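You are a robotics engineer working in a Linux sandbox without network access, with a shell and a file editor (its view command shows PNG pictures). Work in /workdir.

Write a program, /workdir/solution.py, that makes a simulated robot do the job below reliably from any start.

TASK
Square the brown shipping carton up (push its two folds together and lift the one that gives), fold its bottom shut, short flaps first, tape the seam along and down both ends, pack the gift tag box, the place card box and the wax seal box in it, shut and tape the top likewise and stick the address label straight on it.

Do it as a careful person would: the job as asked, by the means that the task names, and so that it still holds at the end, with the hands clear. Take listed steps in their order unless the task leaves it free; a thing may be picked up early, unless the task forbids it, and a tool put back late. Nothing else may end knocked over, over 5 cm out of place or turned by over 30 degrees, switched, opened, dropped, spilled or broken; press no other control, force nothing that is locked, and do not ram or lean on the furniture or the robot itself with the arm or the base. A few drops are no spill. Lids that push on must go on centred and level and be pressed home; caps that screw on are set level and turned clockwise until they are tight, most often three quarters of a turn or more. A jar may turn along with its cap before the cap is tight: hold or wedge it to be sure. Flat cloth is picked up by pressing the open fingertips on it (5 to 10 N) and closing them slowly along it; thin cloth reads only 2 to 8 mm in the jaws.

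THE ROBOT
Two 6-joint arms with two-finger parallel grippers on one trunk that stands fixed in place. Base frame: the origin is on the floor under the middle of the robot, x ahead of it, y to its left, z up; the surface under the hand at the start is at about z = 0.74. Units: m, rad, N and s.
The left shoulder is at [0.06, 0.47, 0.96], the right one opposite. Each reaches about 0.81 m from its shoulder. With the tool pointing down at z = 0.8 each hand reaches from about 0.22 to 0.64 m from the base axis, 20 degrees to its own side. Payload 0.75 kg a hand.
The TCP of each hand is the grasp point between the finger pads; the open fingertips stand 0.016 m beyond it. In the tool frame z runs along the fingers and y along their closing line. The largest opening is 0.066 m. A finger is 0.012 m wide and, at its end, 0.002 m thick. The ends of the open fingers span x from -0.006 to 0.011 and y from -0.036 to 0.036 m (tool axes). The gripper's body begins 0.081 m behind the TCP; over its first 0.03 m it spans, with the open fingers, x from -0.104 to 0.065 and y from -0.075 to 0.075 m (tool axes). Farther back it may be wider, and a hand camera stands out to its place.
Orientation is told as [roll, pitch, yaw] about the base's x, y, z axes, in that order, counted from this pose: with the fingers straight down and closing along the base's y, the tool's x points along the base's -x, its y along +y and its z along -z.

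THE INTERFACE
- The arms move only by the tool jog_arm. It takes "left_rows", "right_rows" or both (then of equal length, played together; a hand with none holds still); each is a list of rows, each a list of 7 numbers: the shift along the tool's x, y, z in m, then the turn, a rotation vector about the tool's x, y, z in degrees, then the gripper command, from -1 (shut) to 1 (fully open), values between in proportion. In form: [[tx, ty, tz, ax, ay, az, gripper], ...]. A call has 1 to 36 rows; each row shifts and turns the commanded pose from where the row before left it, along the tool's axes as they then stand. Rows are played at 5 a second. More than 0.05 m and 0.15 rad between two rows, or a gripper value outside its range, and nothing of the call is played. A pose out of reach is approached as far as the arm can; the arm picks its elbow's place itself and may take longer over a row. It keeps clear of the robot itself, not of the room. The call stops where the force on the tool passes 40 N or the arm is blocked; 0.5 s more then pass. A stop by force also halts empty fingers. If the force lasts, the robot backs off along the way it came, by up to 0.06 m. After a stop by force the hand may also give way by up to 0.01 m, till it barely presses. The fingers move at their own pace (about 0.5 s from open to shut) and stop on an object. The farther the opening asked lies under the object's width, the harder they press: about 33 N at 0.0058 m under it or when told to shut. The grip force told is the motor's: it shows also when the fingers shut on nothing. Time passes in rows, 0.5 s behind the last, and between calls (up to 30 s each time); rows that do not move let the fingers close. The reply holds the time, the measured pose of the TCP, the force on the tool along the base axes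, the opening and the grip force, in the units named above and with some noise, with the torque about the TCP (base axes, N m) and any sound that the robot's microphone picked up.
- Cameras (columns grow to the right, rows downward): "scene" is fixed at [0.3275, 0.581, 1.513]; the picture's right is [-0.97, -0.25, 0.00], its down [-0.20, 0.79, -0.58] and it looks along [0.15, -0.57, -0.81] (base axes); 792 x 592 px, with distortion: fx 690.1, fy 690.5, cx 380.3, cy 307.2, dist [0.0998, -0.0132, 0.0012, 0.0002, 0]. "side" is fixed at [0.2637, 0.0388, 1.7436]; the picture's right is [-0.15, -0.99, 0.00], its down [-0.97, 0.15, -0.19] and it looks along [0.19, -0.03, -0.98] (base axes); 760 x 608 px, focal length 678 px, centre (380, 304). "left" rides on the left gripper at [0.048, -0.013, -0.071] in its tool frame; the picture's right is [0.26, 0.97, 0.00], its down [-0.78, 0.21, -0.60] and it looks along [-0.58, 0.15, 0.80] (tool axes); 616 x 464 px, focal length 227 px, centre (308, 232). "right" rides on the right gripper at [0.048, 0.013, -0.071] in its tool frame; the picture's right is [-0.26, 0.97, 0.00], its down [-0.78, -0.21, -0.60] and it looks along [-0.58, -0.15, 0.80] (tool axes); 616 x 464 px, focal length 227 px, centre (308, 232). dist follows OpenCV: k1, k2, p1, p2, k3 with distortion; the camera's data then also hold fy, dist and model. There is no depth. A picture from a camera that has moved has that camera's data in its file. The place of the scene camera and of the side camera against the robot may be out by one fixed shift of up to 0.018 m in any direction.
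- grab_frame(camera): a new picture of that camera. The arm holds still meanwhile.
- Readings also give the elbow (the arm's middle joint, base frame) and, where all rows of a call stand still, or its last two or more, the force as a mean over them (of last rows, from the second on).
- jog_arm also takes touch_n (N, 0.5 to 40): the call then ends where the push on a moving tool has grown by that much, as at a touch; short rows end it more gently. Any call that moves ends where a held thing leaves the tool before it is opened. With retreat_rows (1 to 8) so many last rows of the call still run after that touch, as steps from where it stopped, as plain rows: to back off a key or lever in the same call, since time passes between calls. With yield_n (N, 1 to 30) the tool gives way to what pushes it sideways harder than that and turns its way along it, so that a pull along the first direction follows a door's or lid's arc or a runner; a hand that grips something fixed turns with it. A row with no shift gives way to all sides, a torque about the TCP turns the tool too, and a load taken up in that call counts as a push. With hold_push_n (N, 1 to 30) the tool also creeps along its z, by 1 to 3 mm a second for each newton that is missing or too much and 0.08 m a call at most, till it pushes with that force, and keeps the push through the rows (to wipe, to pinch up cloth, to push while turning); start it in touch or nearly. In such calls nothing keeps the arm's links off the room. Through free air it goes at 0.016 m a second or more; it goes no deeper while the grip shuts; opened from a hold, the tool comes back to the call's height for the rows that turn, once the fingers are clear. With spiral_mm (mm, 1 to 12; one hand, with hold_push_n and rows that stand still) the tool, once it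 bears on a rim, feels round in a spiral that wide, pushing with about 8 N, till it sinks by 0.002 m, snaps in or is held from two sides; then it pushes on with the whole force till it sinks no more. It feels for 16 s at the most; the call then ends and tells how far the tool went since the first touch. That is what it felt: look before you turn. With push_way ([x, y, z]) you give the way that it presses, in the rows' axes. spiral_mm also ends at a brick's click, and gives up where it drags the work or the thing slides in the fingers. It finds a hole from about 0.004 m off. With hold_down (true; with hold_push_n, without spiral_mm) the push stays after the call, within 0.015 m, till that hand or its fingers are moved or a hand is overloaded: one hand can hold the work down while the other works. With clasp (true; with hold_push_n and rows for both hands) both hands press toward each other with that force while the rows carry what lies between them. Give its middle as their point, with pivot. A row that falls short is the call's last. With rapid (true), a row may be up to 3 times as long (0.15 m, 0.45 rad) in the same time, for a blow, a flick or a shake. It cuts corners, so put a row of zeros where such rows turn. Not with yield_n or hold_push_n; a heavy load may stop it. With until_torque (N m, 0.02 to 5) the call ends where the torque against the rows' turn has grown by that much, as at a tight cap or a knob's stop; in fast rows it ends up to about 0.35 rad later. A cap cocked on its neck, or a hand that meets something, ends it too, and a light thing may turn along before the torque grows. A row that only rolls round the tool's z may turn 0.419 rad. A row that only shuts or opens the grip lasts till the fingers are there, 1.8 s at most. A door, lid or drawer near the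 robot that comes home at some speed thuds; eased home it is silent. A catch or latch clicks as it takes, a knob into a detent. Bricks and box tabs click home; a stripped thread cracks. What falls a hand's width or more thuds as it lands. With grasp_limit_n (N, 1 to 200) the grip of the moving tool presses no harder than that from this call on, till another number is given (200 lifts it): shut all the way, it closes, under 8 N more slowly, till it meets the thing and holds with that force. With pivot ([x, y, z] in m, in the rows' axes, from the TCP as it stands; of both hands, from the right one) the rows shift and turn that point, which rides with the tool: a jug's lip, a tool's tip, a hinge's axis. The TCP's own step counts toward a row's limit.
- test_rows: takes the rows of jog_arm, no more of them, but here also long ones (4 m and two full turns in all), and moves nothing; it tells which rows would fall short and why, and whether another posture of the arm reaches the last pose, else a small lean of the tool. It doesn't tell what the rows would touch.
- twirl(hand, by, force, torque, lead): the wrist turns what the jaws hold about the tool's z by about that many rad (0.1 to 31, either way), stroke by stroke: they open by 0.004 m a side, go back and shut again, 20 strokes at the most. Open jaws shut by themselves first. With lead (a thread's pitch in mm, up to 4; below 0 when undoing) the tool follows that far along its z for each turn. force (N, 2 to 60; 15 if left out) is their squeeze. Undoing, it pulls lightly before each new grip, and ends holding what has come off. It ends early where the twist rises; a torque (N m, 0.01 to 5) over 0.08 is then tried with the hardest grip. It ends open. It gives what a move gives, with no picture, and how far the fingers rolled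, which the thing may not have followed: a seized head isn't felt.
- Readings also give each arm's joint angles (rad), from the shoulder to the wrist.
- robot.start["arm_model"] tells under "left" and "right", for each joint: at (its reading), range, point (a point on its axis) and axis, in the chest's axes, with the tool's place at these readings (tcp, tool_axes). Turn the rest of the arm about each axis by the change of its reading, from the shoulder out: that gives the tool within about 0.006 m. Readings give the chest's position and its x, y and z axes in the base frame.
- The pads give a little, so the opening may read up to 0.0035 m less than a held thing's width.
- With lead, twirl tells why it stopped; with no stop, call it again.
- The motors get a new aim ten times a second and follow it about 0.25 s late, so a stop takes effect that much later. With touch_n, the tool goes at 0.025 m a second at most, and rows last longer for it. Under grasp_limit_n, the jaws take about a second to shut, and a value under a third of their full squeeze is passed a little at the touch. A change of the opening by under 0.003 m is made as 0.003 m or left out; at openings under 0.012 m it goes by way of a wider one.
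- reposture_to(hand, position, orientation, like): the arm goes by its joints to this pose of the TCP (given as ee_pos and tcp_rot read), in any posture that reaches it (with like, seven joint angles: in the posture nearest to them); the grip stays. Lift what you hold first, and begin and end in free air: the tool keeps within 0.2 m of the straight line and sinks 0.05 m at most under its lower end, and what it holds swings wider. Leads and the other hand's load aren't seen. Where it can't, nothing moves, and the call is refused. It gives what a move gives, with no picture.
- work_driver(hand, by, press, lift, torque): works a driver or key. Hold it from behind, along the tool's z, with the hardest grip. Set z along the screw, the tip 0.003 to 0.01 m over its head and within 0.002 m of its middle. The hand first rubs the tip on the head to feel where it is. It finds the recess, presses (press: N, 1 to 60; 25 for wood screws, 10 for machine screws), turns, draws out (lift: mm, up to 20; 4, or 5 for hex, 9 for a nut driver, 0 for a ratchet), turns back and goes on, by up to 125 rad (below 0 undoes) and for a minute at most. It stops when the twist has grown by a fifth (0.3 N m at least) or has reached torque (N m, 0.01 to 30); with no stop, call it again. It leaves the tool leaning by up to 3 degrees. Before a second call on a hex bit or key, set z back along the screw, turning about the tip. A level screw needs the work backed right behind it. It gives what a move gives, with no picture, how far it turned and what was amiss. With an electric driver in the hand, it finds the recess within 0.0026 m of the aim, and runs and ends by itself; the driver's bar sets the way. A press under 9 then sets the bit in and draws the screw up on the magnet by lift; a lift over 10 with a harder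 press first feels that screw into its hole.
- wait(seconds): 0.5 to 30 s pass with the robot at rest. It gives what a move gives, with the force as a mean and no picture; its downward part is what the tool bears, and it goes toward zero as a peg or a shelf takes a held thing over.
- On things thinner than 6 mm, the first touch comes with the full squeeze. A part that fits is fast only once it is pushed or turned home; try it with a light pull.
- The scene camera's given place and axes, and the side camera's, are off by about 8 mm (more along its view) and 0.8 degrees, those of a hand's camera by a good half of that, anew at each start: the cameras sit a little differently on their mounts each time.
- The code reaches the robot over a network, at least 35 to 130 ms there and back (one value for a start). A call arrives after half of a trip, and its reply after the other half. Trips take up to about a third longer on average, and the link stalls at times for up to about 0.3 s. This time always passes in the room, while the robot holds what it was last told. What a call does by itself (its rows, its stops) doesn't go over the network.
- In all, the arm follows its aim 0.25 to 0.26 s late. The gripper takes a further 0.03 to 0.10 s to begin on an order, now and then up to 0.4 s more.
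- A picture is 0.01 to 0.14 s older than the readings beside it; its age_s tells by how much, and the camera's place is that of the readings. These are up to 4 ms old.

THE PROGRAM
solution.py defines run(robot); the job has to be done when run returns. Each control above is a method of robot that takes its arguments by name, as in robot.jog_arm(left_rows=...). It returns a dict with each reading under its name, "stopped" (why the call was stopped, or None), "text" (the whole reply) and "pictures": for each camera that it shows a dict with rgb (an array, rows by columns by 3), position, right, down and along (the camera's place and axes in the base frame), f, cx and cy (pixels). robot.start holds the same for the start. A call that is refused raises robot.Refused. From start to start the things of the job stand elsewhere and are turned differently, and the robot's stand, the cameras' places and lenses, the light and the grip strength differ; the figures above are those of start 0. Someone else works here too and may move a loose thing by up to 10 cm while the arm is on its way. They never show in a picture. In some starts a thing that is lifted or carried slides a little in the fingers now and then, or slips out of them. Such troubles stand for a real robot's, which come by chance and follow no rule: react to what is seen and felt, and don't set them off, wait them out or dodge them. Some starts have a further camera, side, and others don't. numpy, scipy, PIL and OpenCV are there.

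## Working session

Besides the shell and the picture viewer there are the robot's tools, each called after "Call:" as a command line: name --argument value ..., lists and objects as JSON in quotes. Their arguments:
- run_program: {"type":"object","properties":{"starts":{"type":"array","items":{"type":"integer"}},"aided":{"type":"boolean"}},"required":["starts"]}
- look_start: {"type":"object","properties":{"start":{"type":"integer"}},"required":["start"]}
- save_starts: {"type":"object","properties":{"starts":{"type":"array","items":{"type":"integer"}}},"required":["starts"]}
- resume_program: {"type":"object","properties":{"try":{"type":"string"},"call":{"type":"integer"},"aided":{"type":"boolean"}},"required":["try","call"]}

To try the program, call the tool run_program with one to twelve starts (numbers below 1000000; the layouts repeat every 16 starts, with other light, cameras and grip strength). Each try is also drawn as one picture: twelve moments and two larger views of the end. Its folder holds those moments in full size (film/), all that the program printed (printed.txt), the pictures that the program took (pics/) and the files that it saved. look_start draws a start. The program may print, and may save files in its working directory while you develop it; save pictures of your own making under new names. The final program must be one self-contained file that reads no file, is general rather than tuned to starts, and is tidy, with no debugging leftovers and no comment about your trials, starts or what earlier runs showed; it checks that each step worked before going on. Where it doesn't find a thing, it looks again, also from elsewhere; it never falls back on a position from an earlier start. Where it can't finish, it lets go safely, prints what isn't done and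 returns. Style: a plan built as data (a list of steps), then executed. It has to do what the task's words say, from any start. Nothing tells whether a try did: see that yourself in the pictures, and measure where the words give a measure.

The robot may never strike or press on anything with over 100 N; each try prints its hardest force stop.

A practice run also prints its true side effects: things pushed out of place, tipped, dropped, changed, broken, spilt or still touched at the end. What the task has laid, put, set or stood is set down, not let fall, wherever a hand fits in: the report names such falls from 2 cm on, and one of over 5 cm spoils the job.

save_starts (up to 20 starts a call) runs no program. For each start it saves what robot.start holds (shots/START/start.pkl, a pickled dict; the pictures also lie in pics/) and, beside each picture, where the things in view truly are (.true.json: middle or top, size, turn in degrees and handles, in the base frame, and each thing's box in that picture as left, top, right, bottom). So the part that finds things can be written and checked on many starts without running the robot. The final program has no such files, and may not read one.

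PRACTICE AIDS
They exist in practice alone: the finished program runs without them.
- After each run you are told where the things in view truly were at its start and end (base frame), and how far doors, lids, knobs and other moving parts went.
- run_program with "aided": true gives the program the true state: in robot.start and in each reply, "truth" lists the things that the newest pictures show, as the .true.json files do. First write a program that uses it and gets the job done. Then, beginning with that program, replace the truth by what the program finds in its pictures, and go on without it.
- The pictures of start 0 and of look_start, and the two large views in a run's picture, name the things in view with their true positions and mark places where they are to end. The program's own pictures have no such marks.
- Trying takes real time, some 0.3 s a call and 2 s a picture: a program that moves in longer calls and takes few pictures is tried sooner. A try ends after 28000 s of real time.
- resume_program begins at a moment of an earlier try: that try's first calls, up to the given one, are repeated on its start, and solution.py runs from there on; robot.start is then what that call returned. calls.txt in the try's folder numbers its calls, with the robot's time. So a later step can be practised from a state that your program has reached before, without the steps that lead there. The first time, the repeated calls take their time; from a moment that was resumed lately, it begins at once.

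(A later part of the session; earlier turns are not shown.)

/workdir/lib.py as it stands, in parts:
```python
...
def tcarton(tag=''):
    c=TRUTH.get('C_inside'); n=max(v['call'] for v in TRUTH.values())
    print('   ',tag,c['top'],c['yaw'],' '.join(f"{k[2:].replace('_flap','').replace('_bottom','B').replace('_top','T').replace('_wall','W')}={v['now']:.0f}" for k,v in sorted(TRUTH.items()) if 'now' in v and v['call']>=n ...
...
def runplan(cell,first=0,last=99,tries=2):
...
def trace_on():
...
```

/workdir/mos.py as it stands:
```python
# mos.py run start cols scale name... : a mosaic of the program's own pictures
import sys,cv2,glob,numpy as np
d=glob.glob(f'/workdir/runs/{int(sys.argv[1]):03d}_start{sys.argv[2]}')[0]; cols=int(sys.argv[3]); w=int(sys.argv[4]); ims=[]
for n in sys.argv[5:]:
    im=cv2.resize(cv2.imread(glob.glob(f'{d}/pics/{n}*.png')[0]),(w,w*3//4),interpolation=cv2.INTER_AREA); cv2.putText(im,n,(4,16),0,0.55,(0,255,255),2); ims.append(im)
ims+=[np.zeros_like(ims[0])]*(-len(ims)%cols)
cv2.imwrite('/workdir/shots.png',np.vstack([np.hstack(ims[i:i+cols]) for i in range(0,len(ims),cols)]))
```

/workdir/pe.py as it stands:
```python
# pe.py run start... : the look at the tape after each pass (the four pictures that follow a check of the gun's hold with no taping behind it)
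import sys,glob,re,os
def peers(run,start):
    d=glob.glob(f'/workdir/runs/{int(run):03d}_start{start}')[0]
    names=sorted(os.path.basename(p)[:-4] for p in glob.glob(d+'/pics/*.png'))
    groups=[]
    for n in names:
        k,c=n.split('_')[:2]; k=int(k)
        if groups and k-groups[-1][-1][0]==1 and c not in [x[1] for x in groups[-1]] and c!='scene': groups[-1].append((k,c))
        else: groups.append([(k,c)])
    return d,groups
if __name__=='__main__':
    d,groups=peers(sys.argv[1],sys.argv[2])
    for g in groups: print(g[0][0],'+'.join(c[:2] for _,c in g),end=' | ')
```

```bash
cd /workdir && sed -n 1,136p src/c_rig.py; sed -n 182,293p src/c_rig.py
```

```text
# ---------------------------------------------------------------- moving the arms

LAG = rad(vec(0.1, 0.8, 0.48, 0.25, 0.27, 0.2))         # how far friction keeps each joint behind its command
DROOP = rad(vec(0, 0.21, 0.3, 1.6, 1.6, 1.6))           # how far each joint sinks for 1 N m of the arm's own weight
GIVE = rad(vec(0.76, 0.18, 0.16, 0.85, 0.16, 3.0))      # how far each joint gives to 1 N m from outside
STRETCHED = vec(-9, -9, CRANK + 0.1, -9, -9, -9)
ERROR_SPREAD = np.r_[rad(vec(0.8, 0.5, 0.5, 3, 2, 3)), 0.012, 0.012, 0.002, [0.0035] * 3, [rad(0.5)] * 3]


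def read_pose(reply, hand):
    return Pose(reply[hand + "_ee_pos"], Rotation.from_euler("xyz", reply[hand + "_tcp_rot"]).as_matrix() @ DOWN)


def grip_for(opening):
    return float(np.clip((opening - 0.002) / 0.032 - 1, -1, 1))


def tips_at(point, R):
    """The pose of the TCP that puts the middle of the fingertips at a point."""
    return Pose(point - R @ TIP, R)


class Arm:
    """One arm: how its true pose differs from its readings, and what to command to reach a true pose."""

    def __init__(self, hand, start):
        self.hand, self.side = hand, SIDE[hand]
        self.error = np.zeros(15)                       # joint offsets, shift of the base, shift and turn of the camera
        self.sightings = []
        self.command = read_pose(start, hand)
        self.mount = self.command.inv() @ camera_pose(start["pictures"][hand])
        self.read(start)
        self.aim = self.q.copy()                        # the joint readings that the last row was meant to give
        self.trend, self.bias, self.adrift = np.zeros(6), np.zeros(6), False
        self.grip, self.push, self.point = 1.0, np.zeros(3), TIP
        self.carried, self.hold, self.pinching = None, Pose(), False
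        self.taken = None                               # the hand's pose as it took the thing, from where that lay
        self.held, self.load = [], (0.0, np.zeros(3))   # the blocks of what it carries; their mass and its place

    def read(self, reply):
        rough = np.delete(reply[self.hand + "_joint angles"], 2)
        self.q = inverse(self.hand, read_pose(reply, self.hand), rough)[0]
        self.opening = reply[self.hand + "_finger_gap"]
        self.force = vec(*reply[self.hand + "_wrist_force"])

    def true(self, q, error=None):
        error = self.error if error is None else error
        return forward(self.hand, q + error[:6]) + error[6:9]

    def eye(self, error=None):
        error = self.error if error is None else error
        return Pose(self.mount.p + error[9:12], rot(error[12:]) @ self.mount.R)

    @property
    def pose(self):
        return self.true(self.q)

    @property
    def goal(self):
        return self.true(self.aim).pushing(self.push)

    @property
    def miss(self):
        return self.pose(self.point) - self.goal(self.point)

    def postures(self, pose, near, margin=0.06):
        """The joint readings that give a true pose, the nearest to `near` first."""
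        found = [q - self.error[:6] for q in inverse(self.hand, pose + -self.error[6:9], near + self.error[:6])]
        return [q for q in found if (q > Q_LOW + margin).all() and (q < Q_HIGH - margin).all() and q[2] > CRANK + 0.15]

    def trace(self, path, q):
        """The joint readings along a path of true poses from q on, or None where the arm can't follow it."""
        track = [q]
        for pose in path:
            found = self.postures(pose, track[-1])
            if not found or np.abs(found[0] - track[-1]).max() > 1.5:
                return None
            track.append(found[0])
        return track[1:]

    def bend(self, path, point, slacks):
        """Smooth joint readings, clear of the joints' ends and of a straight wrist, that keep a point of the hand on a path
        of poses and let the hand's axes give way where they must; slacks are the matrices of how far they may turn.
        Returns them and the worst turn, as a multiple of the slack."""
        count, weights, best = len(path), np.linalg.inv(slacks), (None, np.inf)
        smooth = np.kron(np.diff(np.eye(count), axis=0), np.eye(6)) / 0.35
        for q in inverse(self.hand, path[count // 2], self.aim):
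            track, low, high = np.tile(q, (count, 1)), np.maximum(Q_LOW + 0.11, STRETCHED + 0.5), Q_HIGH - 0.2
            (low if q[4] > 0 else high)[4] = 0.2 * np.sign(q[4])
            for _ in range(30):
                outside = np.clip(track, low, high) - track
                normal = smooth.T @ smooth + np.diag(1e3 * (outside != 0).ravel() + 1.0)
                pull, misses = 1e3 * outside.ravel() - smooth.T @ smooth @ track.ravel(), []
                for k, (pose, weight) in enumerate(zip(path, weights)):
                    points, axes, tcp = chain(self.hand, track[k] + self.error[:6])
                    rates = np.vstack([np.cross(axes, tcp(point) - points).T / 0.001, weight @ axes.T])
                    misses.append(np.r_[(pose(point) - tcp(point) - self.error[6:9]) / 0.001, weight @ rotvec(pose.R @ tcp.R.T)])
                    normal[6 * k:6 * k + 6, 6 * k:6 * k + 6] += rates.T @ rates
                    pull[6 * k:6 * k + 6] += rates.T @ misses[-1]
                step = np.linalg.solve(normal, pull).reshape(count, 6)
                track = track + step / np.maximum(1, np.abs(step).max(1, keepdims=True) / 0.25)
                if np.abs(step).max() < 0.004:
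                    break
            best = min(best, (track, np.abs(misses).max()), key=lambda b: b[1])
        return best

    def ease(self, q):
        """How far, in rad, the arm is from its joints' ends, from full stretch and from a straight wrist."""
        ends = np.minimum(q - Q_LOW, Q_HIGH - q).min(-1)
        return np.min([ends, 0.6 * (q[..., 2] - CRANK - 0.1), np.abs(q[..., 4]), np.abs(q[..., 4] + self.error[4])], 0)

    def sag(self, q):
        """How far the joints give under the arm's own weight, the load and the push that is asked for."""
        points, axes, tcp = chain(self.hand, q)

        def torque(at, force, joints=6):
            return (np.cross(at - points, force) * axes).sum(1) * (np.arange(6) < joints)

        weight = -9.81 * EZ
        own = torque(points[2], 0.7 * weight, 2) + torque(points[3], 0.5 * weight, 3) + torque(tcp((-0.015, 0, -0.12)), 0.3 * weight)
        return DROOP * own + GIVE * (torque(tcp(self.load[1]), self.load[0] * weight) - torque(tcp(self.point), self.push)) + self.bias

    def ask(self, q):
        """What to command for the joints to come to rest at q."""
        self.trend = np.clip(self.trend + (q - self.aim) / rad(0.12), -1, 1)
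        return np.clip(q - self.sag(q) + LAG * self.trend, np.maximum(Q_LOW + 0.01, STRETCHED), Q_HIGH - 0.01)

    def row(self, q, push):
        self.push = push
        command = forward(self.hand, self.ask(q))
        step = self.command.inv() @ command
        shift, turn = step.p, rotvec(step.R)
        shift, turn = shift * min(1, 0.0495 / (norm(shift) + 1e-12)), turn * min(1, 0.149 / (norm(turn) + 1e-12))
        self.command, self.aim = self.command @ Pose(shift, rot(turn)), q
        return [float(x) for x in (*shift, *deg(turn), self.grip)]

    def play(self, tracks, patience=0, **options):
        """Plays tracks ({arm: [(q, push), ...]}) together, a row for each entry; patience is how often they may stall."""
        count = max(len(track) for track in tracks.values())
        for first in range(0, count, 36):
            rows = {arm.hand + "_rows": [arm.row(*track[min(k, len(track) - 1)]) for k in range(first, min(count, first + 36))]
                    for arm, track in tracks.items()}
            reply = self.call("jog_arm", **rows, **options)
            if reply["stopped"] or "out of reach" in reply["text"]:
                for arm in tracks:
                    arm.aim, arm.push, arm.adrift = arm.q.copy(), np.zeros(3), True
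                    arm.command = forward(arm.hand, arm.q if reply["stopped"] else arm.ask(arm.q))
                stall = re.search(r"row (\d+).*force", reply["stopped"] or "")
                if patience and stall:
                    return self.go_on(tracks, first + int(stall[1]), patience - 1)
                raise Trouble("a move was cut short: " + (reply["stopped"] or "out of reach"))

    def go_on(self, tracks, row, patience):
        """Near full stretch the joints' friction may stop a light push as if it were a hard one. Goes on from that row,
        slowly and with less push."""
        for arm in tracks:
            arm.aim = arm.q + arm.sag(arm.q)
        rest = {arm: [(q, 0.7 * push) for q, push in track[min(row, len(track)) - 1:]] for arm, track in tracks.items()}
        self.glide(rest, 0.008, patience=patience)

    def glide(self, tracks, speed=np.inf, **options):
        """Plays tracks together, with more rows between their entries where one would be too long or too fast."""
        fine = {arm: [] for arm in tracks}
        for k in range(max(len(track) for track in tracks.values())):
            ends = {arm: (fine[arm][-1] if k else (arm.aim, arm.push), track[min(k, len(track) - 1)]) for arm, track in tracks.items()}
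            marks = np.linspace(0, 1, 2 + int(max(np.abs(b[0] - a[0]).max() for a, b in ends.values()) / 0.1))
            rows = np.r_[0, np.cumsum(np.max([rows_needed(arm, a, b, marks, speed) for arm, (a, b) in ends.items()], 0) + 1e-6)]
            for t in np.interp(np.linspace(0, rows[-1], int(rows[-1] - 1e-3) + 2)[1:], rows, marks):
                for arm, (a, b) in ends.items():
                    fine[arm].append((a[0] + (b[0] - a[0]) * t, a[1] + (b[1] - a[1]) * t))
        self.play(fine, **options)

    def move(self, goals, speed=0.2, **options):
        """Straight lines through one or more true poses ({arm: pose or [pose, ...]}), the hands keeping pace."""
        goals = {arm: [arm.goal] + (goal if isinstance(goal, list) else [goal]) for arm, goal in goals.items()}
        paths = {arm: [] for arm in goals}
        for k in range(1, max(len(goal) for goal in goals.values())):
            ends = {arm: (goal[min(k - 1, len(goal) - 1)], goal[min(k, len(goal) - 1)]) for arm, goal in goals.items()}
            parts = max(1, *(int(np.ceil(max(d, a / 4) * 5 / speed - 1e-6)) for d, a in (p.gap(q) for p, q in ends.values())))
            for arm, (a, b) in ends.items():
                paths[arm] += [a.toward(b, (j + 1) / parts) for j in range(parts)]
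        tracks = {arm: arm.trace(path, arm.aim) for arm, path in paths.items()}
        if None in tracks.values():
            raise Trouble("a hand can't follow its path")
        self.glide({arm: list(zip(tracks[arm], (pose.push for pose in paths[arm]))) for arm in paths}, **options)

    def swing(self, routes):
        """Goes by the joints through free air ({arm: [q, ...]})."""
        self.glide({arm: [(q, np.zeros(3)) for q in route] for arm, route in routes.items()})

    def sync(self, arm, q):
        """Goes by the joints to q, and leaves the commanded pose known exactly."""
        arm.push = np.zeros(3)
        command = forward(arm.hand, arm.ask(q))
        try:
            self.call("reposture_to", hand=arm.hand, position=command.p.tolist(), like=np.insert(q, 2, 0).tolist(),
                      orientation=Rotation.from_matrix(command.R @ DOWN).as_euler("xyz").tolist())
            arm.command, arm.aim, arm.adrift = command, q, False
        except self.robot.Refused:
            self.swing({arm: [q]})

    def stay(self, arms, rows=1, **options):
        self.play({arm: [(arm.aim, arm.push)] * rows for arm in arms}, **options)

    def settle(self, *arms):
        """In free air: learns by how much the joints have missed their aim, and makes up for it."""
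        for arm in arms:
            miss = arm.q - arm.aim
            arm.bias += miss * np.where(miss * arm.trend < 0, 1.0, 0.7)
            arm.trend = np.where(np.abs(miss) > rad(0.15), -np.sign(miss), arm.trend)
        self.stay(arms)

    def grip(self, arm, opening, rows=3, **options):
        arm.grip = grip_for(opening)
        self.stay([arm], rows, **options)


def rows_needed(arm, a, b, marks, speed):
    """How many rows a straight move of the joints takes from mark to mark. Near full stretch the joints' friction reads
    as a great force, so the arm has to rise and fold slowly there."""
    qs, rows = a[0] + (b[0] - a[0]) * marks[:, None], []
    poses, step = [forward(arm.hand, q) for q in qs], qs[1] - qs[0]
    for q, here, there in zip(qs, poses, poses[1:]):
        distance, turn = here.gap(there)
        pace = max(norm(there(arm.point) - here(arm.point)), turn / 4) * 5 / speed
        folding = max(step[2], -2 * step[1]) / (0.01 * np.exp(max(0, q[2] + step[2] / 2 - 0.76) / 0.14))
        rows.append(max(distance / 0.044, turn / 0.135, pace, folding, np.abs(step).max() / 0.25, norm(b[1] - a[1]) * marks[1] / 5))
    return rows


# ---------------------------------------------------------------- calibration

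# camera's place from the mat's middle (y to the hand's own side), height over the table, and the wrist's roll
SIGHTINGS = [(-0.13, 0.22, 0.36, 0.6), (-0.04, 0.14, 0.27, 2.3), (-0.17, 0.05, 0.27, 1.2), (-0.2, 0.15, 0.24, -0.8),
             (-0.02, 0.25, 0.30, -1.9), (-0.12, 0.1, 0.33, -0.2), (-0.1, 0.2, 0.3, 1.7)]


def parked(arm):
    return vec(0.25, -0.45, 1.75, 0, 1.75, 0.25)


def gaze(arm, eye, target, roll):
    """Joint readings that put the hand's camera at `eye`, looking at `target`, with the wrist rolled about so."""
    poses = [Pose(eye, aim(target - eye, heading(a))) @ arm.eye().inv() for a in np.arange(0, 2 * np.pi, 0.2)]
    found = [q for pose in poses for q in arm.postures(pose, arm.aim, 0.15) if q[2] > 0.55 and q[4] > 0.25 and abs(q[3]) < 1.4]
    return min(found, key=lambda q: abs(q[5] - roll), default=None)
```

```bash
cd /workdir && python3 vf.py 105:216 105:224 105:225 105:227 105:228 && cp shots.png shots_a.png && python3 vf.py 105:229 105:230 105:232 105:233 105:234 && cp shots.png shots_b.png; python3 pe.py 105 226
```

```text
0 le | 0 ri | 0 sc | 0 si | 3 sc+si | 6 le | 8 le | 11 le | 13 le | 16 le | 19 ri | 22 ri | 24 ri | 26 ri | 29 ri | 31 sc+si | 34 le+ri | 40 sc+si+le+ri | 49 sc+si+le+ri | 57 sc+si+le+ri | 68 sc+si+le+ri | 79 sc+si+le+ri | 89 sc+si+le+ri | 104 sc+si+le+ri | 112 sc+si+le+ri | 125 sc+si+le+ri | 133 sc+si+le+ri | 144 sc+si+le+ri | 151 sc+si+le+ri | 160 sc+si+le+ri | 167 sc+si+le+ri | 200 sc+si+le+ri | 207 sc+si+le+ri | 220 sc+si+le+ri | 225 sc+si+le+ri | 232 sc+si+le+ri | 243 sc+si+ri | 250 sc+si+le+ri | 255 sc+si+le+ri | 278 sc+si+ri | 292 sc+si+le+ri | 302 sc+si+le+ri | 314 sc+si+le+ri | 321 sc+si+le+ri | 331 sc+si+le+ri | 336 sc+si+le+ri | 343 sc+si+le+ri | 352 sc+si+ri | 358 sc+si+le+ri | 367 ri | 370 sc+si+le+ri | 377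 sc+si+le+ri | 386 sc+si+ri | 392 sc+si+le+ri | 401 ri | 406 sc+si+le+ri | 416 ri | 419 sc+si+le+ri | 426 sc+si+le+ri | 435 sc+si+ri | 441 sc+si+le+ri | 450 ri | 455 sc+si+le+ri | 466 sc+si+le+ri | 473 sc+si+le+ri | 481 sc+si+le+ri | 488 sc+si+le+ri | 520 sc+si+le+ri | 527 sc+si+le+ri | 539 sc+si+le+ri | 544 sc+si+le+ri | 551 sc+si+le+ri | 561 sc+si+ri | 568 sc+si+le+ri | 573 sc+si+le+ri | 595 sc+si+ri | 608 sc+si+le+ri | 613 sc+si+le+ri | 620 sc+si+le+ri | 631 sc+si+le | 639 sc+si+le+ri | 654 sc+si+le+ri | 
```

View /workdir/shots_a.png

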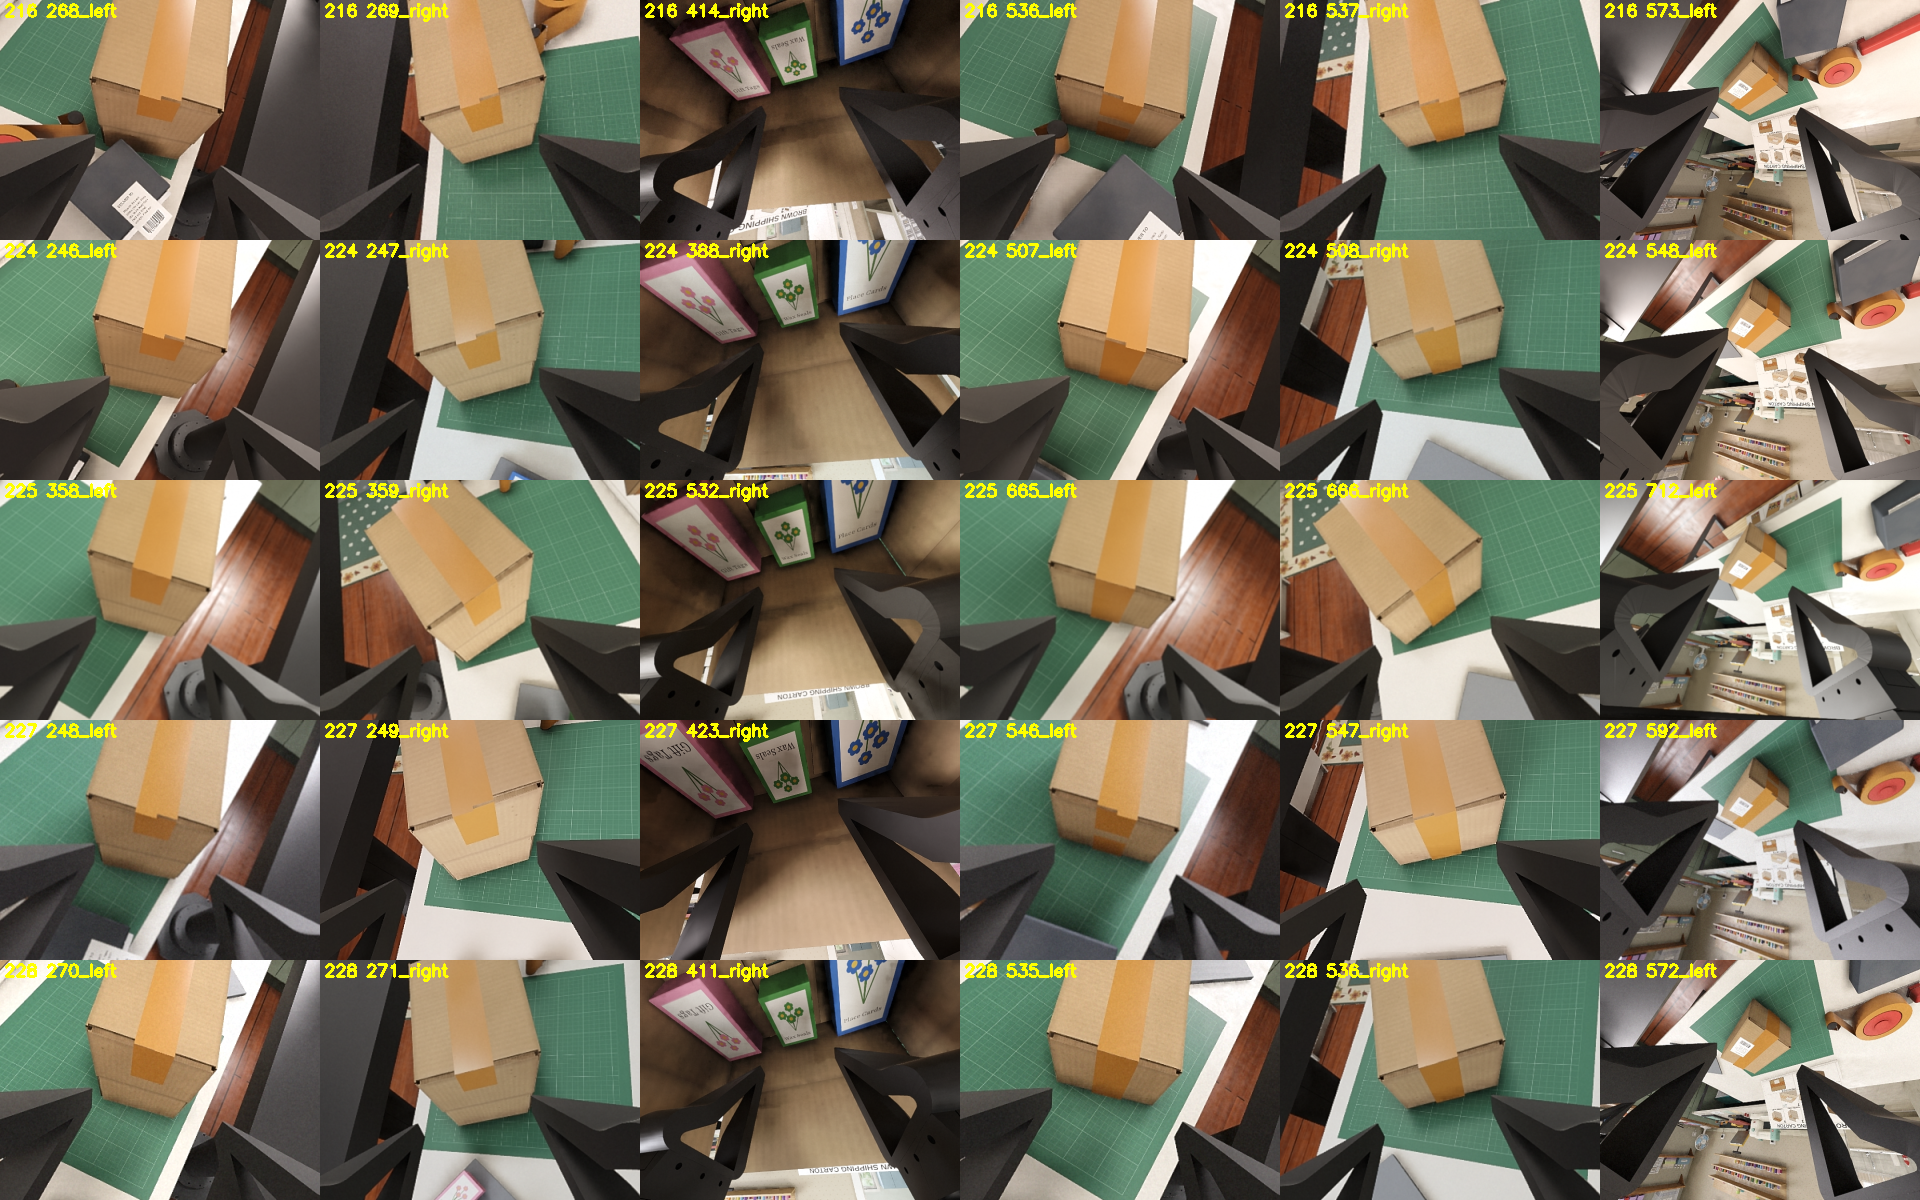

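View /workdir/shots_b.png

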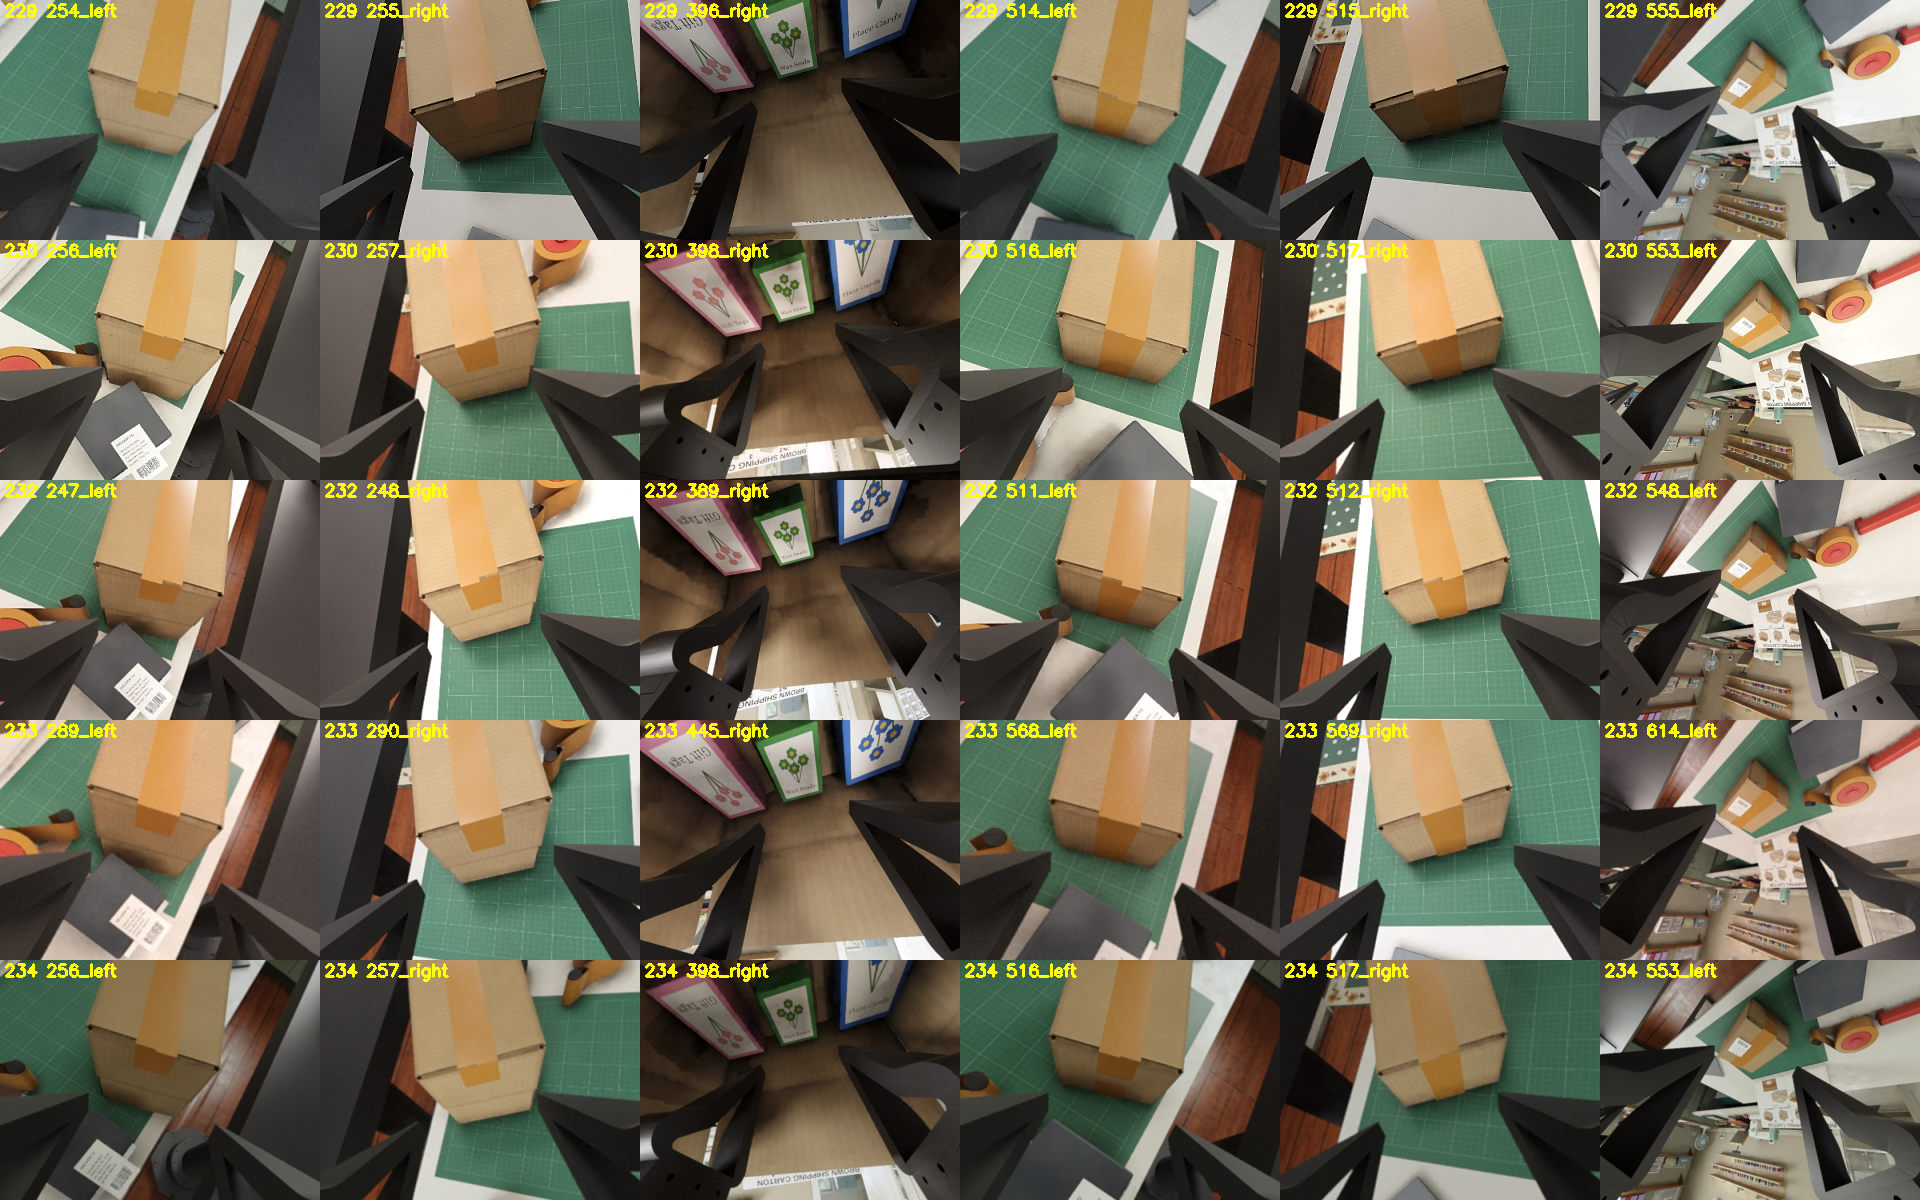

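```bash
cd /workdir && python3 mos.py 105 226 4 480 221_si 226_si 233_si 244_si 294_le 295_ri 450_ri 540_si 545_si 610_le 611_ri 656_le
```

```text
(no output)
```

View /workdir/shots.png

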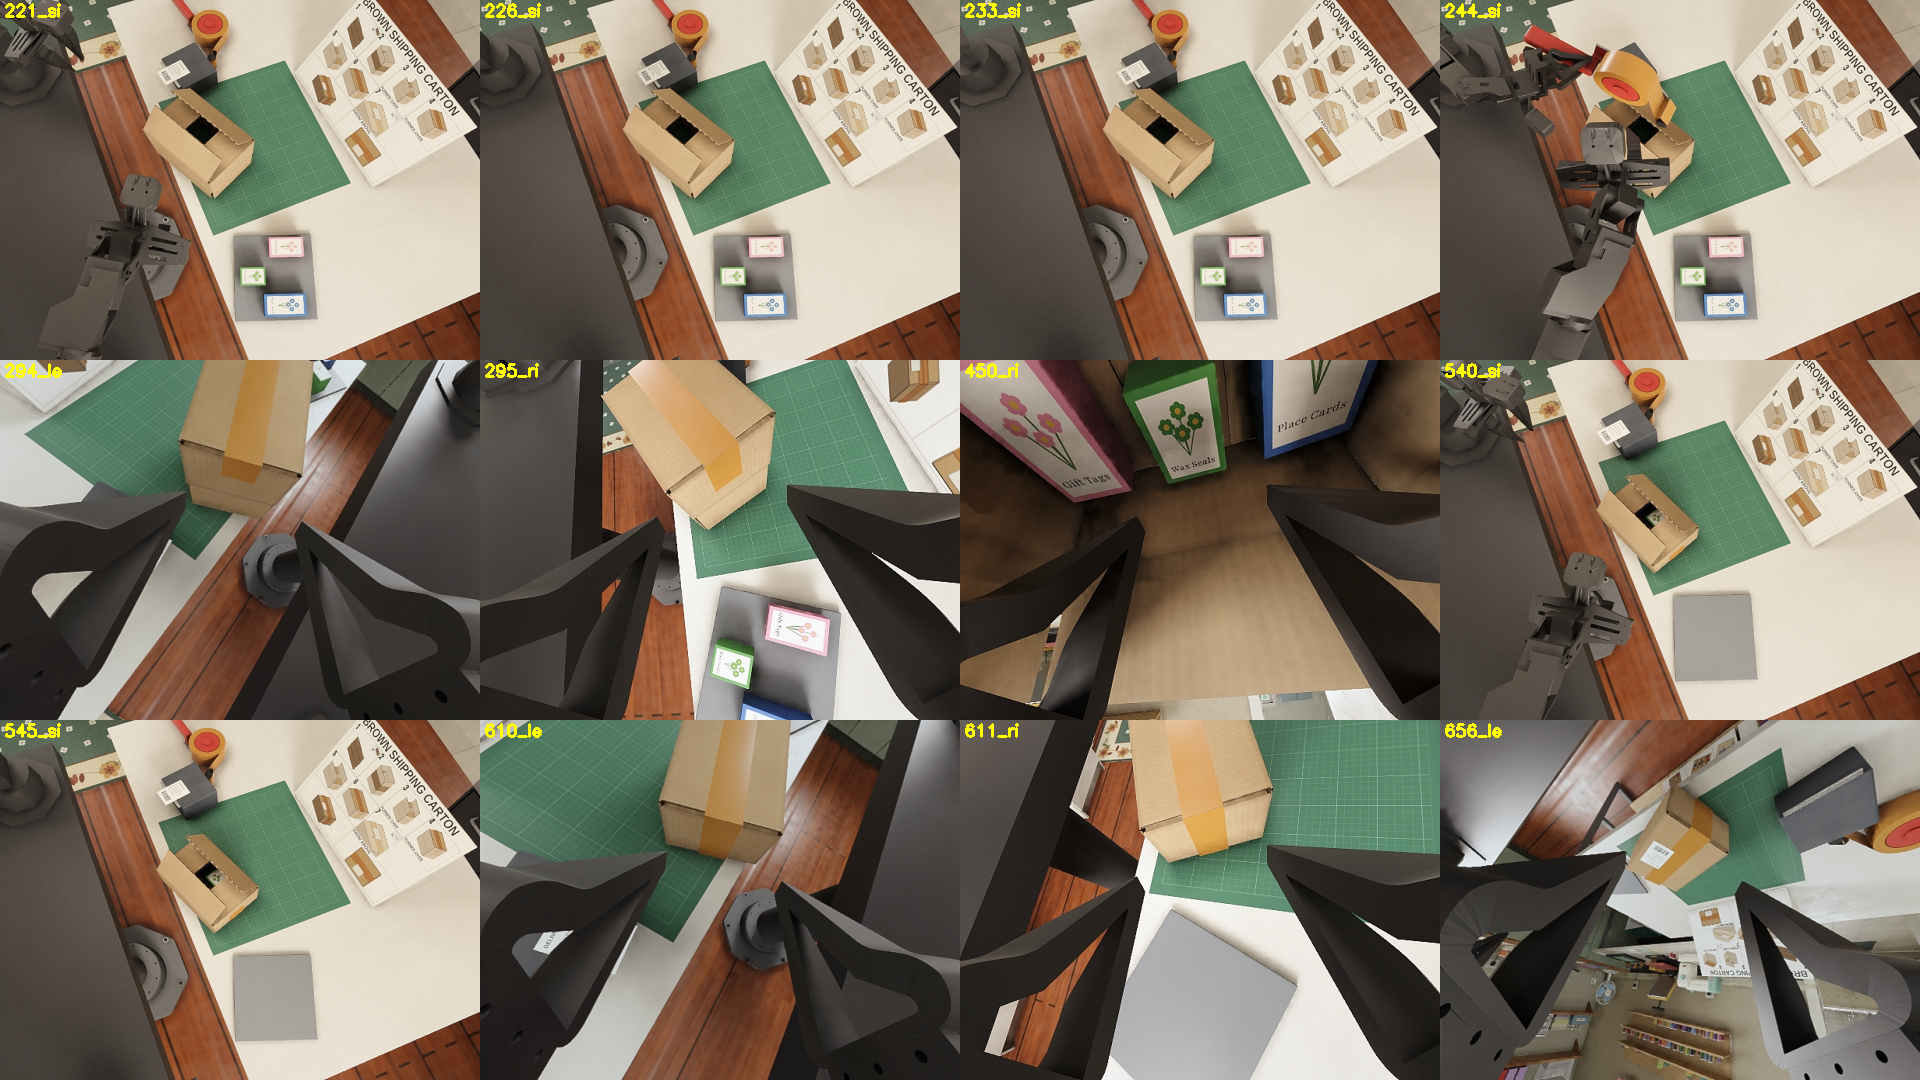

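```bash
cd /workdir && cat mk; cat e.py; echo ----; cat e98.py; sed -n 150,200p src/z_dev.py; cp solution.py bak/solution_105.py
```

```text
#!/bin/bash
cd /workdir; cat src/[a-y]_*.py src/z_dev.py > lib.py; cat lib.py "$@" > solution.py; python3 -m py_compile solution.py
def main(cell):
    trace_on(); runplan(cell,tries=3)
----
RESUME=(97,364,103)
def main(cell):
    GUN_LEGS["start"][1:4]=[(*w[:4],w[4]+11,w[5]) for w in GUN_LEGS["start"][1:4]]
    trace_on(); runplan(cell,15,15,4)
    out=[]
    for d in unplain(pickle.load(open(path,'rb'))): out.append(View(d['name'],dict(rgb=d['rgb'],f=d['f'][0],fy=d['f'][1],cx=d['c'][0],cy=d['c'][1],dist=d['dist']),d['pose'],d['white']))
    return out

def gun_err(cell,tag,c=None,off=vec(0.0055,-0.003,0)):
    g=TRUTH['red_tape_gun']; L=cell.left; P=L.pose@GUN_HOLD.inv(); c=c or cell.carton
    h=vec(*g['handles'][0])-g['centre']; a=lambda v: deg(np.arctan2(v[2],-v@c.u)); d=a(h)-a(P.R@vec(-0.0934,-0.0173,0))
    roller=vec(*g['centre'])+off+P.R@rot(-rad(d)*EZ)@vec(0.1375,-0.0505,0); loc=lambda p: np.round(c.level.R.T@(p-c.top)*1e3).astype(int)
    print(f'[{NCALL[0]}] {tag} lean',round(a(-P.R[:,0])),'+',round(d,1),'roller',loc(P(ROLLER)),loc(roller),'skew',round(g['yaw']-deg(c.x[2])),'F',np.round(c.level.R.T@L.force),'gap',L.opening,'C',TRUTH['C']['centre'][:2],TRUTH['C']['yaw'])
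def qs(q): return np.round(deg(q)).astype(int)
def tails(carton,views):
    out=[]
    for k in (1,-1):
        F=[v for v in views if unit(v.pose.p-carton.top-k*END*carton.u)@(k*carton.u)>0.25]
        out.append(max([sum(agreement([v],is_tape,np.array([carton.top+k*END*carton.u-d*EZ for d in np.arange(0.005,0.08,0.01)]))>0.5)*10 for v in F],default=-1))
    return [int(x) for x in out]
def replay(run,start,last,count=4):
    """The cell and its views as they were at the picture calls that end with call `last`."""
    d=f'/workdir/runs/{run:03d}_start{start}'; L={e['n']:e for e in pickle.load(open(d+'/log.pkl','rb'))}; cell=restore(None,(run,last,start))
    class R:
        def grab_frame(s,camera):
            n=max(n for n in L if n<=last and L[n]['name']=='grab_frame' and camera in L[n]['cams'])
            return dict(pictures={camera:dict(L[n]['cams'][camera],rgb=cv2.imread(f'{d}/im/{n:03d}_{camera}.png')[...,::-1].copy())})
    cell.robot=R(); return cell
```

```bash
cd /workdir && cat > e106.py <<'EOF'
def main(cell):
    trace_on(); runplan(cell,0,4,3); tcarton('end')
EOF
./mk e106.py
```

```text
(no output)
```

Call:
run_program --starts '[231]' --aided true

```text
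start 231: the program ran to its end; ended at 147 s after 106 calls; force stops 0; side effects: none; picture: runs/106_start231/film.png
truly, at the start (base frame, m): gift tag box middle [0.436, -0.429, 0.764], turned 69.0 degrees; brown shipping carton inside top [0.418, 0.089, 0.818], turned -97.0 degrees; place card box middle [0.498, -0.298, 0.763], turned 69.0 degrees; wax seal box middle [0.541, -0.392, 0.766], turned 69.0 degrees; address label middle [0.325, 0.343, 0.815], turned -81.0 degrees; brown shipping carton left bottom flap middle [0.382, 0.124, 0.748], turned to 0.0 degrees (shut 90.0, open 0.0); brown shipping carton front bottom flap middle [0.375, 0.095, 0.742], turned to 0.0 degrees (shut 90.0, open 0.0); brown shipping carton left wall middle [0.461, 0.114, 0.748], turned to 2.0 degrees (shut 90.0, open 0.0); brown shipping carton left top flap middle [0.541, 0.105, 0.748], turned to 0.0 degrees (shut 90.0, open 0.0); brown shipping carton front top flap middle [0.541, 0.075, 0.742], turned to 0.0 degrees (shut 90.0, open 0.0); order board middle [0.491, -0.37, 0.744], turned 69.0 degrees; label feeder middle [0.369, 0.35, 0.777], turned -81.0 degrees; brown shipping carton back bottom flap middle [0.357, -0.054, 0.751], turned to 0.0 degrees (shut 90.0, open 0.0); brown shipping carton right wall middle [0.436, -0.094, 0.744], turned to 2.0 degrees (shut 90.0, open 0.0); brown shipping carton right bottom flap middle [0.357, -0.085, 0.744], turned to -0.0 degrees (shut 90.0, open 0.0); brown shipping carton back wall middle [0.44, -0.064, 0.751], turned to 178.0 degrees (shut 90.0, open 0.0)
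truly, at the end (base frame, m): brown shipping carton middle [0.318, 0.044, 0.861], turned -74.0 degrees; gift tag box middle [0.436, -0.429, 0.764], turned 69.0 degrees; brown shipping carton inside top [0.392, 0.064, 0.901], turned -74.0 degrees; place card box middle [0.498, -0.298, 0.763], turned 69.0 degrees; wax seal box middle [0.541, -0.392, 0.766], turned 69.0 degrees; address label middle [0.325, 0.343, 0.815], turned -81.0 degrees; brown shipping carton left bottom flap middle [0.364, 0.166, 0.941], turned to 0.3 degrees (shut 90.0, open 0.0); brown shipping carton right bottom flap middle [0.421, -0.04, 0.941], turned to 0.0 degrees (shut 90.0, open 0.0); brown shipping carton front bottom flap middle [0.318, 0.044, 0.945], turned to 0.0 degrees (shut 90.0, open 0.0); brown shipping carton left wall middle [0.364, 0.166, 0.861], turned to 89.0 degrees (shut 90.0, open 0.0); brown shipping carton right wall middle [0.421, -0.04, 0.861], turned to 89.0 degrees (shut 90.0, open 0.0); brown shipping carton back bottom flap middle [0.467, 0.082, 0.945], turned to -0.1 degrees (shut 90.0, open 0.0); brown shipping carton left top flap middle [0.364, 0.166, 0.782], turned to 0.0 degrees (shut 90.0, open 0.0); label feeder middle [0.369, 0.35, 0.777], turned -81.0 degrees; brown shipping carton right top flap middle [0.421, -0.04, 0.782], turned to -0.0 degrees (shut 90.0, open 0.0); brown shipping carton back wall middle [0.467, 0.082, 0.861], turned to 91.0 degrees (shut 90.0, open 0.0)
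truly, parts that move: brown shipping carton left bottom flap turns from 90 (shut) to 0 (open) degrees: 0 at the start, 0 to 0.4 on the way, 0.3 at the end; brown shipping carton front bottom flap turns from 90 (shut) to 0 (open) degrees: 0 at the start, 0 to 0.3 on the way, 0 at the end; brown shipping carton left wall turns from 90 (shut) to 0 (open) degrees: 2 at the start, 2 to 135 on the way, 89 at the end; brown shipping carton left top flap turns from 90 (shut) to 0 (open) degrees: 0 at the start, 0 to 0 on the way, 0 at the end; brown shipping carton front top flap turns from 90 (shut) to 0 (open) degrees: 0 at the start, 0 to 0 on the way, 0 at the end; brown shipping carton back bottom flap turns from 90 (shut) to 0 (open) degrees: 0 at the start, -0.1 to 1.7 on the way, -0.1 at the end; brown shipping carton right wall turns from 90 (shut) to 0 (open) degrees: 2 at the start, 2 to 135 on the way, 89 at the end; brown shipping carton right bottom flap turns from 90 (shut) to 0 (open) degrees: -0 at the start, -0 to -0 on the way, 0 at the end
```

```bash
cd /workdir && tail -3 solution.py && diff -r src bak/src_105 && echo "src == src_105" && cat src/[a-y]_*.py | diff -q - bak/solution_105.py && echo "tidy backup ok"; cat runs/106_start231/out.txt | cut -c1-170 | tail -32
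```

```text
    cell.robot=R(); return cell
def main(cell):
    trace_on(); runplan(cell,0,4,3); tcarton('end')
src == src_105
tidy backup ok
--- 0 set the cameras and the arms against the mat [call 0 t=0.0]
--- 1 find the things [call 26 t=30.4]
[31]   spot tape gun [0.5749 0.3425 0.7671] -91.1 s=0.79 d=[ 67. 319.]
[31]   spot label feeder [0.3616 0.3453 0.7386] -80.9 s=0.80 d=[-146.  321.]
[31]   spot gift tag box [ 0.4277 -0.4357  0.7649] 69.2 s=0.86 d=[ -80. -460.]
[31]   spot place card box [ 0.491  -0.3043  0.7612] 68.6 s=0.86 d=[ -17. -328.]
[31]   spot wax seal box [ 0.5345 -0.399   0.7663] 68.0 s=0.70 d=[  26. -423.]
[31]   spot lying [0.451  0.0789] [-97.    1.9  -0.2  -1.9   0.4  -2.5] s=0.66 d=[-57.  55.]
--- 2 lift the flat carton's fold [call 31 t=32.9]
[31]   best_site [0.481 0.038] -105 gain 1.3
[38]   spot lying [0.4508 0.0772] [-96.8   2.1   2.7   0.7  -1.2  -4. ] s=0.72 d=[-0. -2.]
[46]   spot lying [0.4877 0.0397] [-105.8    1.9    2.1   -1.1   -1.    -2.5] s=0.82 d=[7. 2.]
[53]   spot lying [0.4881 0.0403] [-105.9    2.4    0.2   -1.9   -0.3   -2. ] s=0.86 d=[0. 1.]
[63]   spot lying [0.4949 0.0421] [-105.5   30.2    0.4    0.4    3.8    0.1] s=0.80 d=[7. 2.]
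[72]   spot lying [0.4974 0.0467] [-104.2   41.7    0.9    1.2    5.     0. ] s=0.81 d=[2. 5.]
--- 3 square the carton up [call 72 t=84.9]
[79]   spot lying [0.4972 0.0461] [-104.3   42.8    0.6    0.9   -0.2    0.4] s=0.74 d=[-0. -1.]
[89]   spot lying [0.5017 0.0566] [-101.7   92.6    1.4   -1.4    0.2   -0.2] s=0.81 d=[ 4. 10.]
--- 4 stand it with its bottom up [call 89 t=121.5]
[89]   best_site [0.383 0.052] -75 gain 549.3
[96]   spot lying [0.5015 0.0561] [-101.7   92.6    2.1   -1.7    0.5   -0.9] s=0.77 d=[-0. -0.]
[106]   spot upturned [0.3865 0.058 ] [-74.5  88.6  -0.7  -0.4   1.8   1.1] s=0.83 d=[3. 6.]
--- end [call 106 t=146.1]
    end [0.392, 0.064, 0.901] -74.0 backB=-0 backW=91 frontB=0 leftB=0 leftT=0 leftW=89 rightB=0 rightT=-0 rightW=89
```

```bash
cd /workdir && python3 mos.py 105 231 2 900 142_sc 143_si 144_le 154_si
```

```text
(no output)
```

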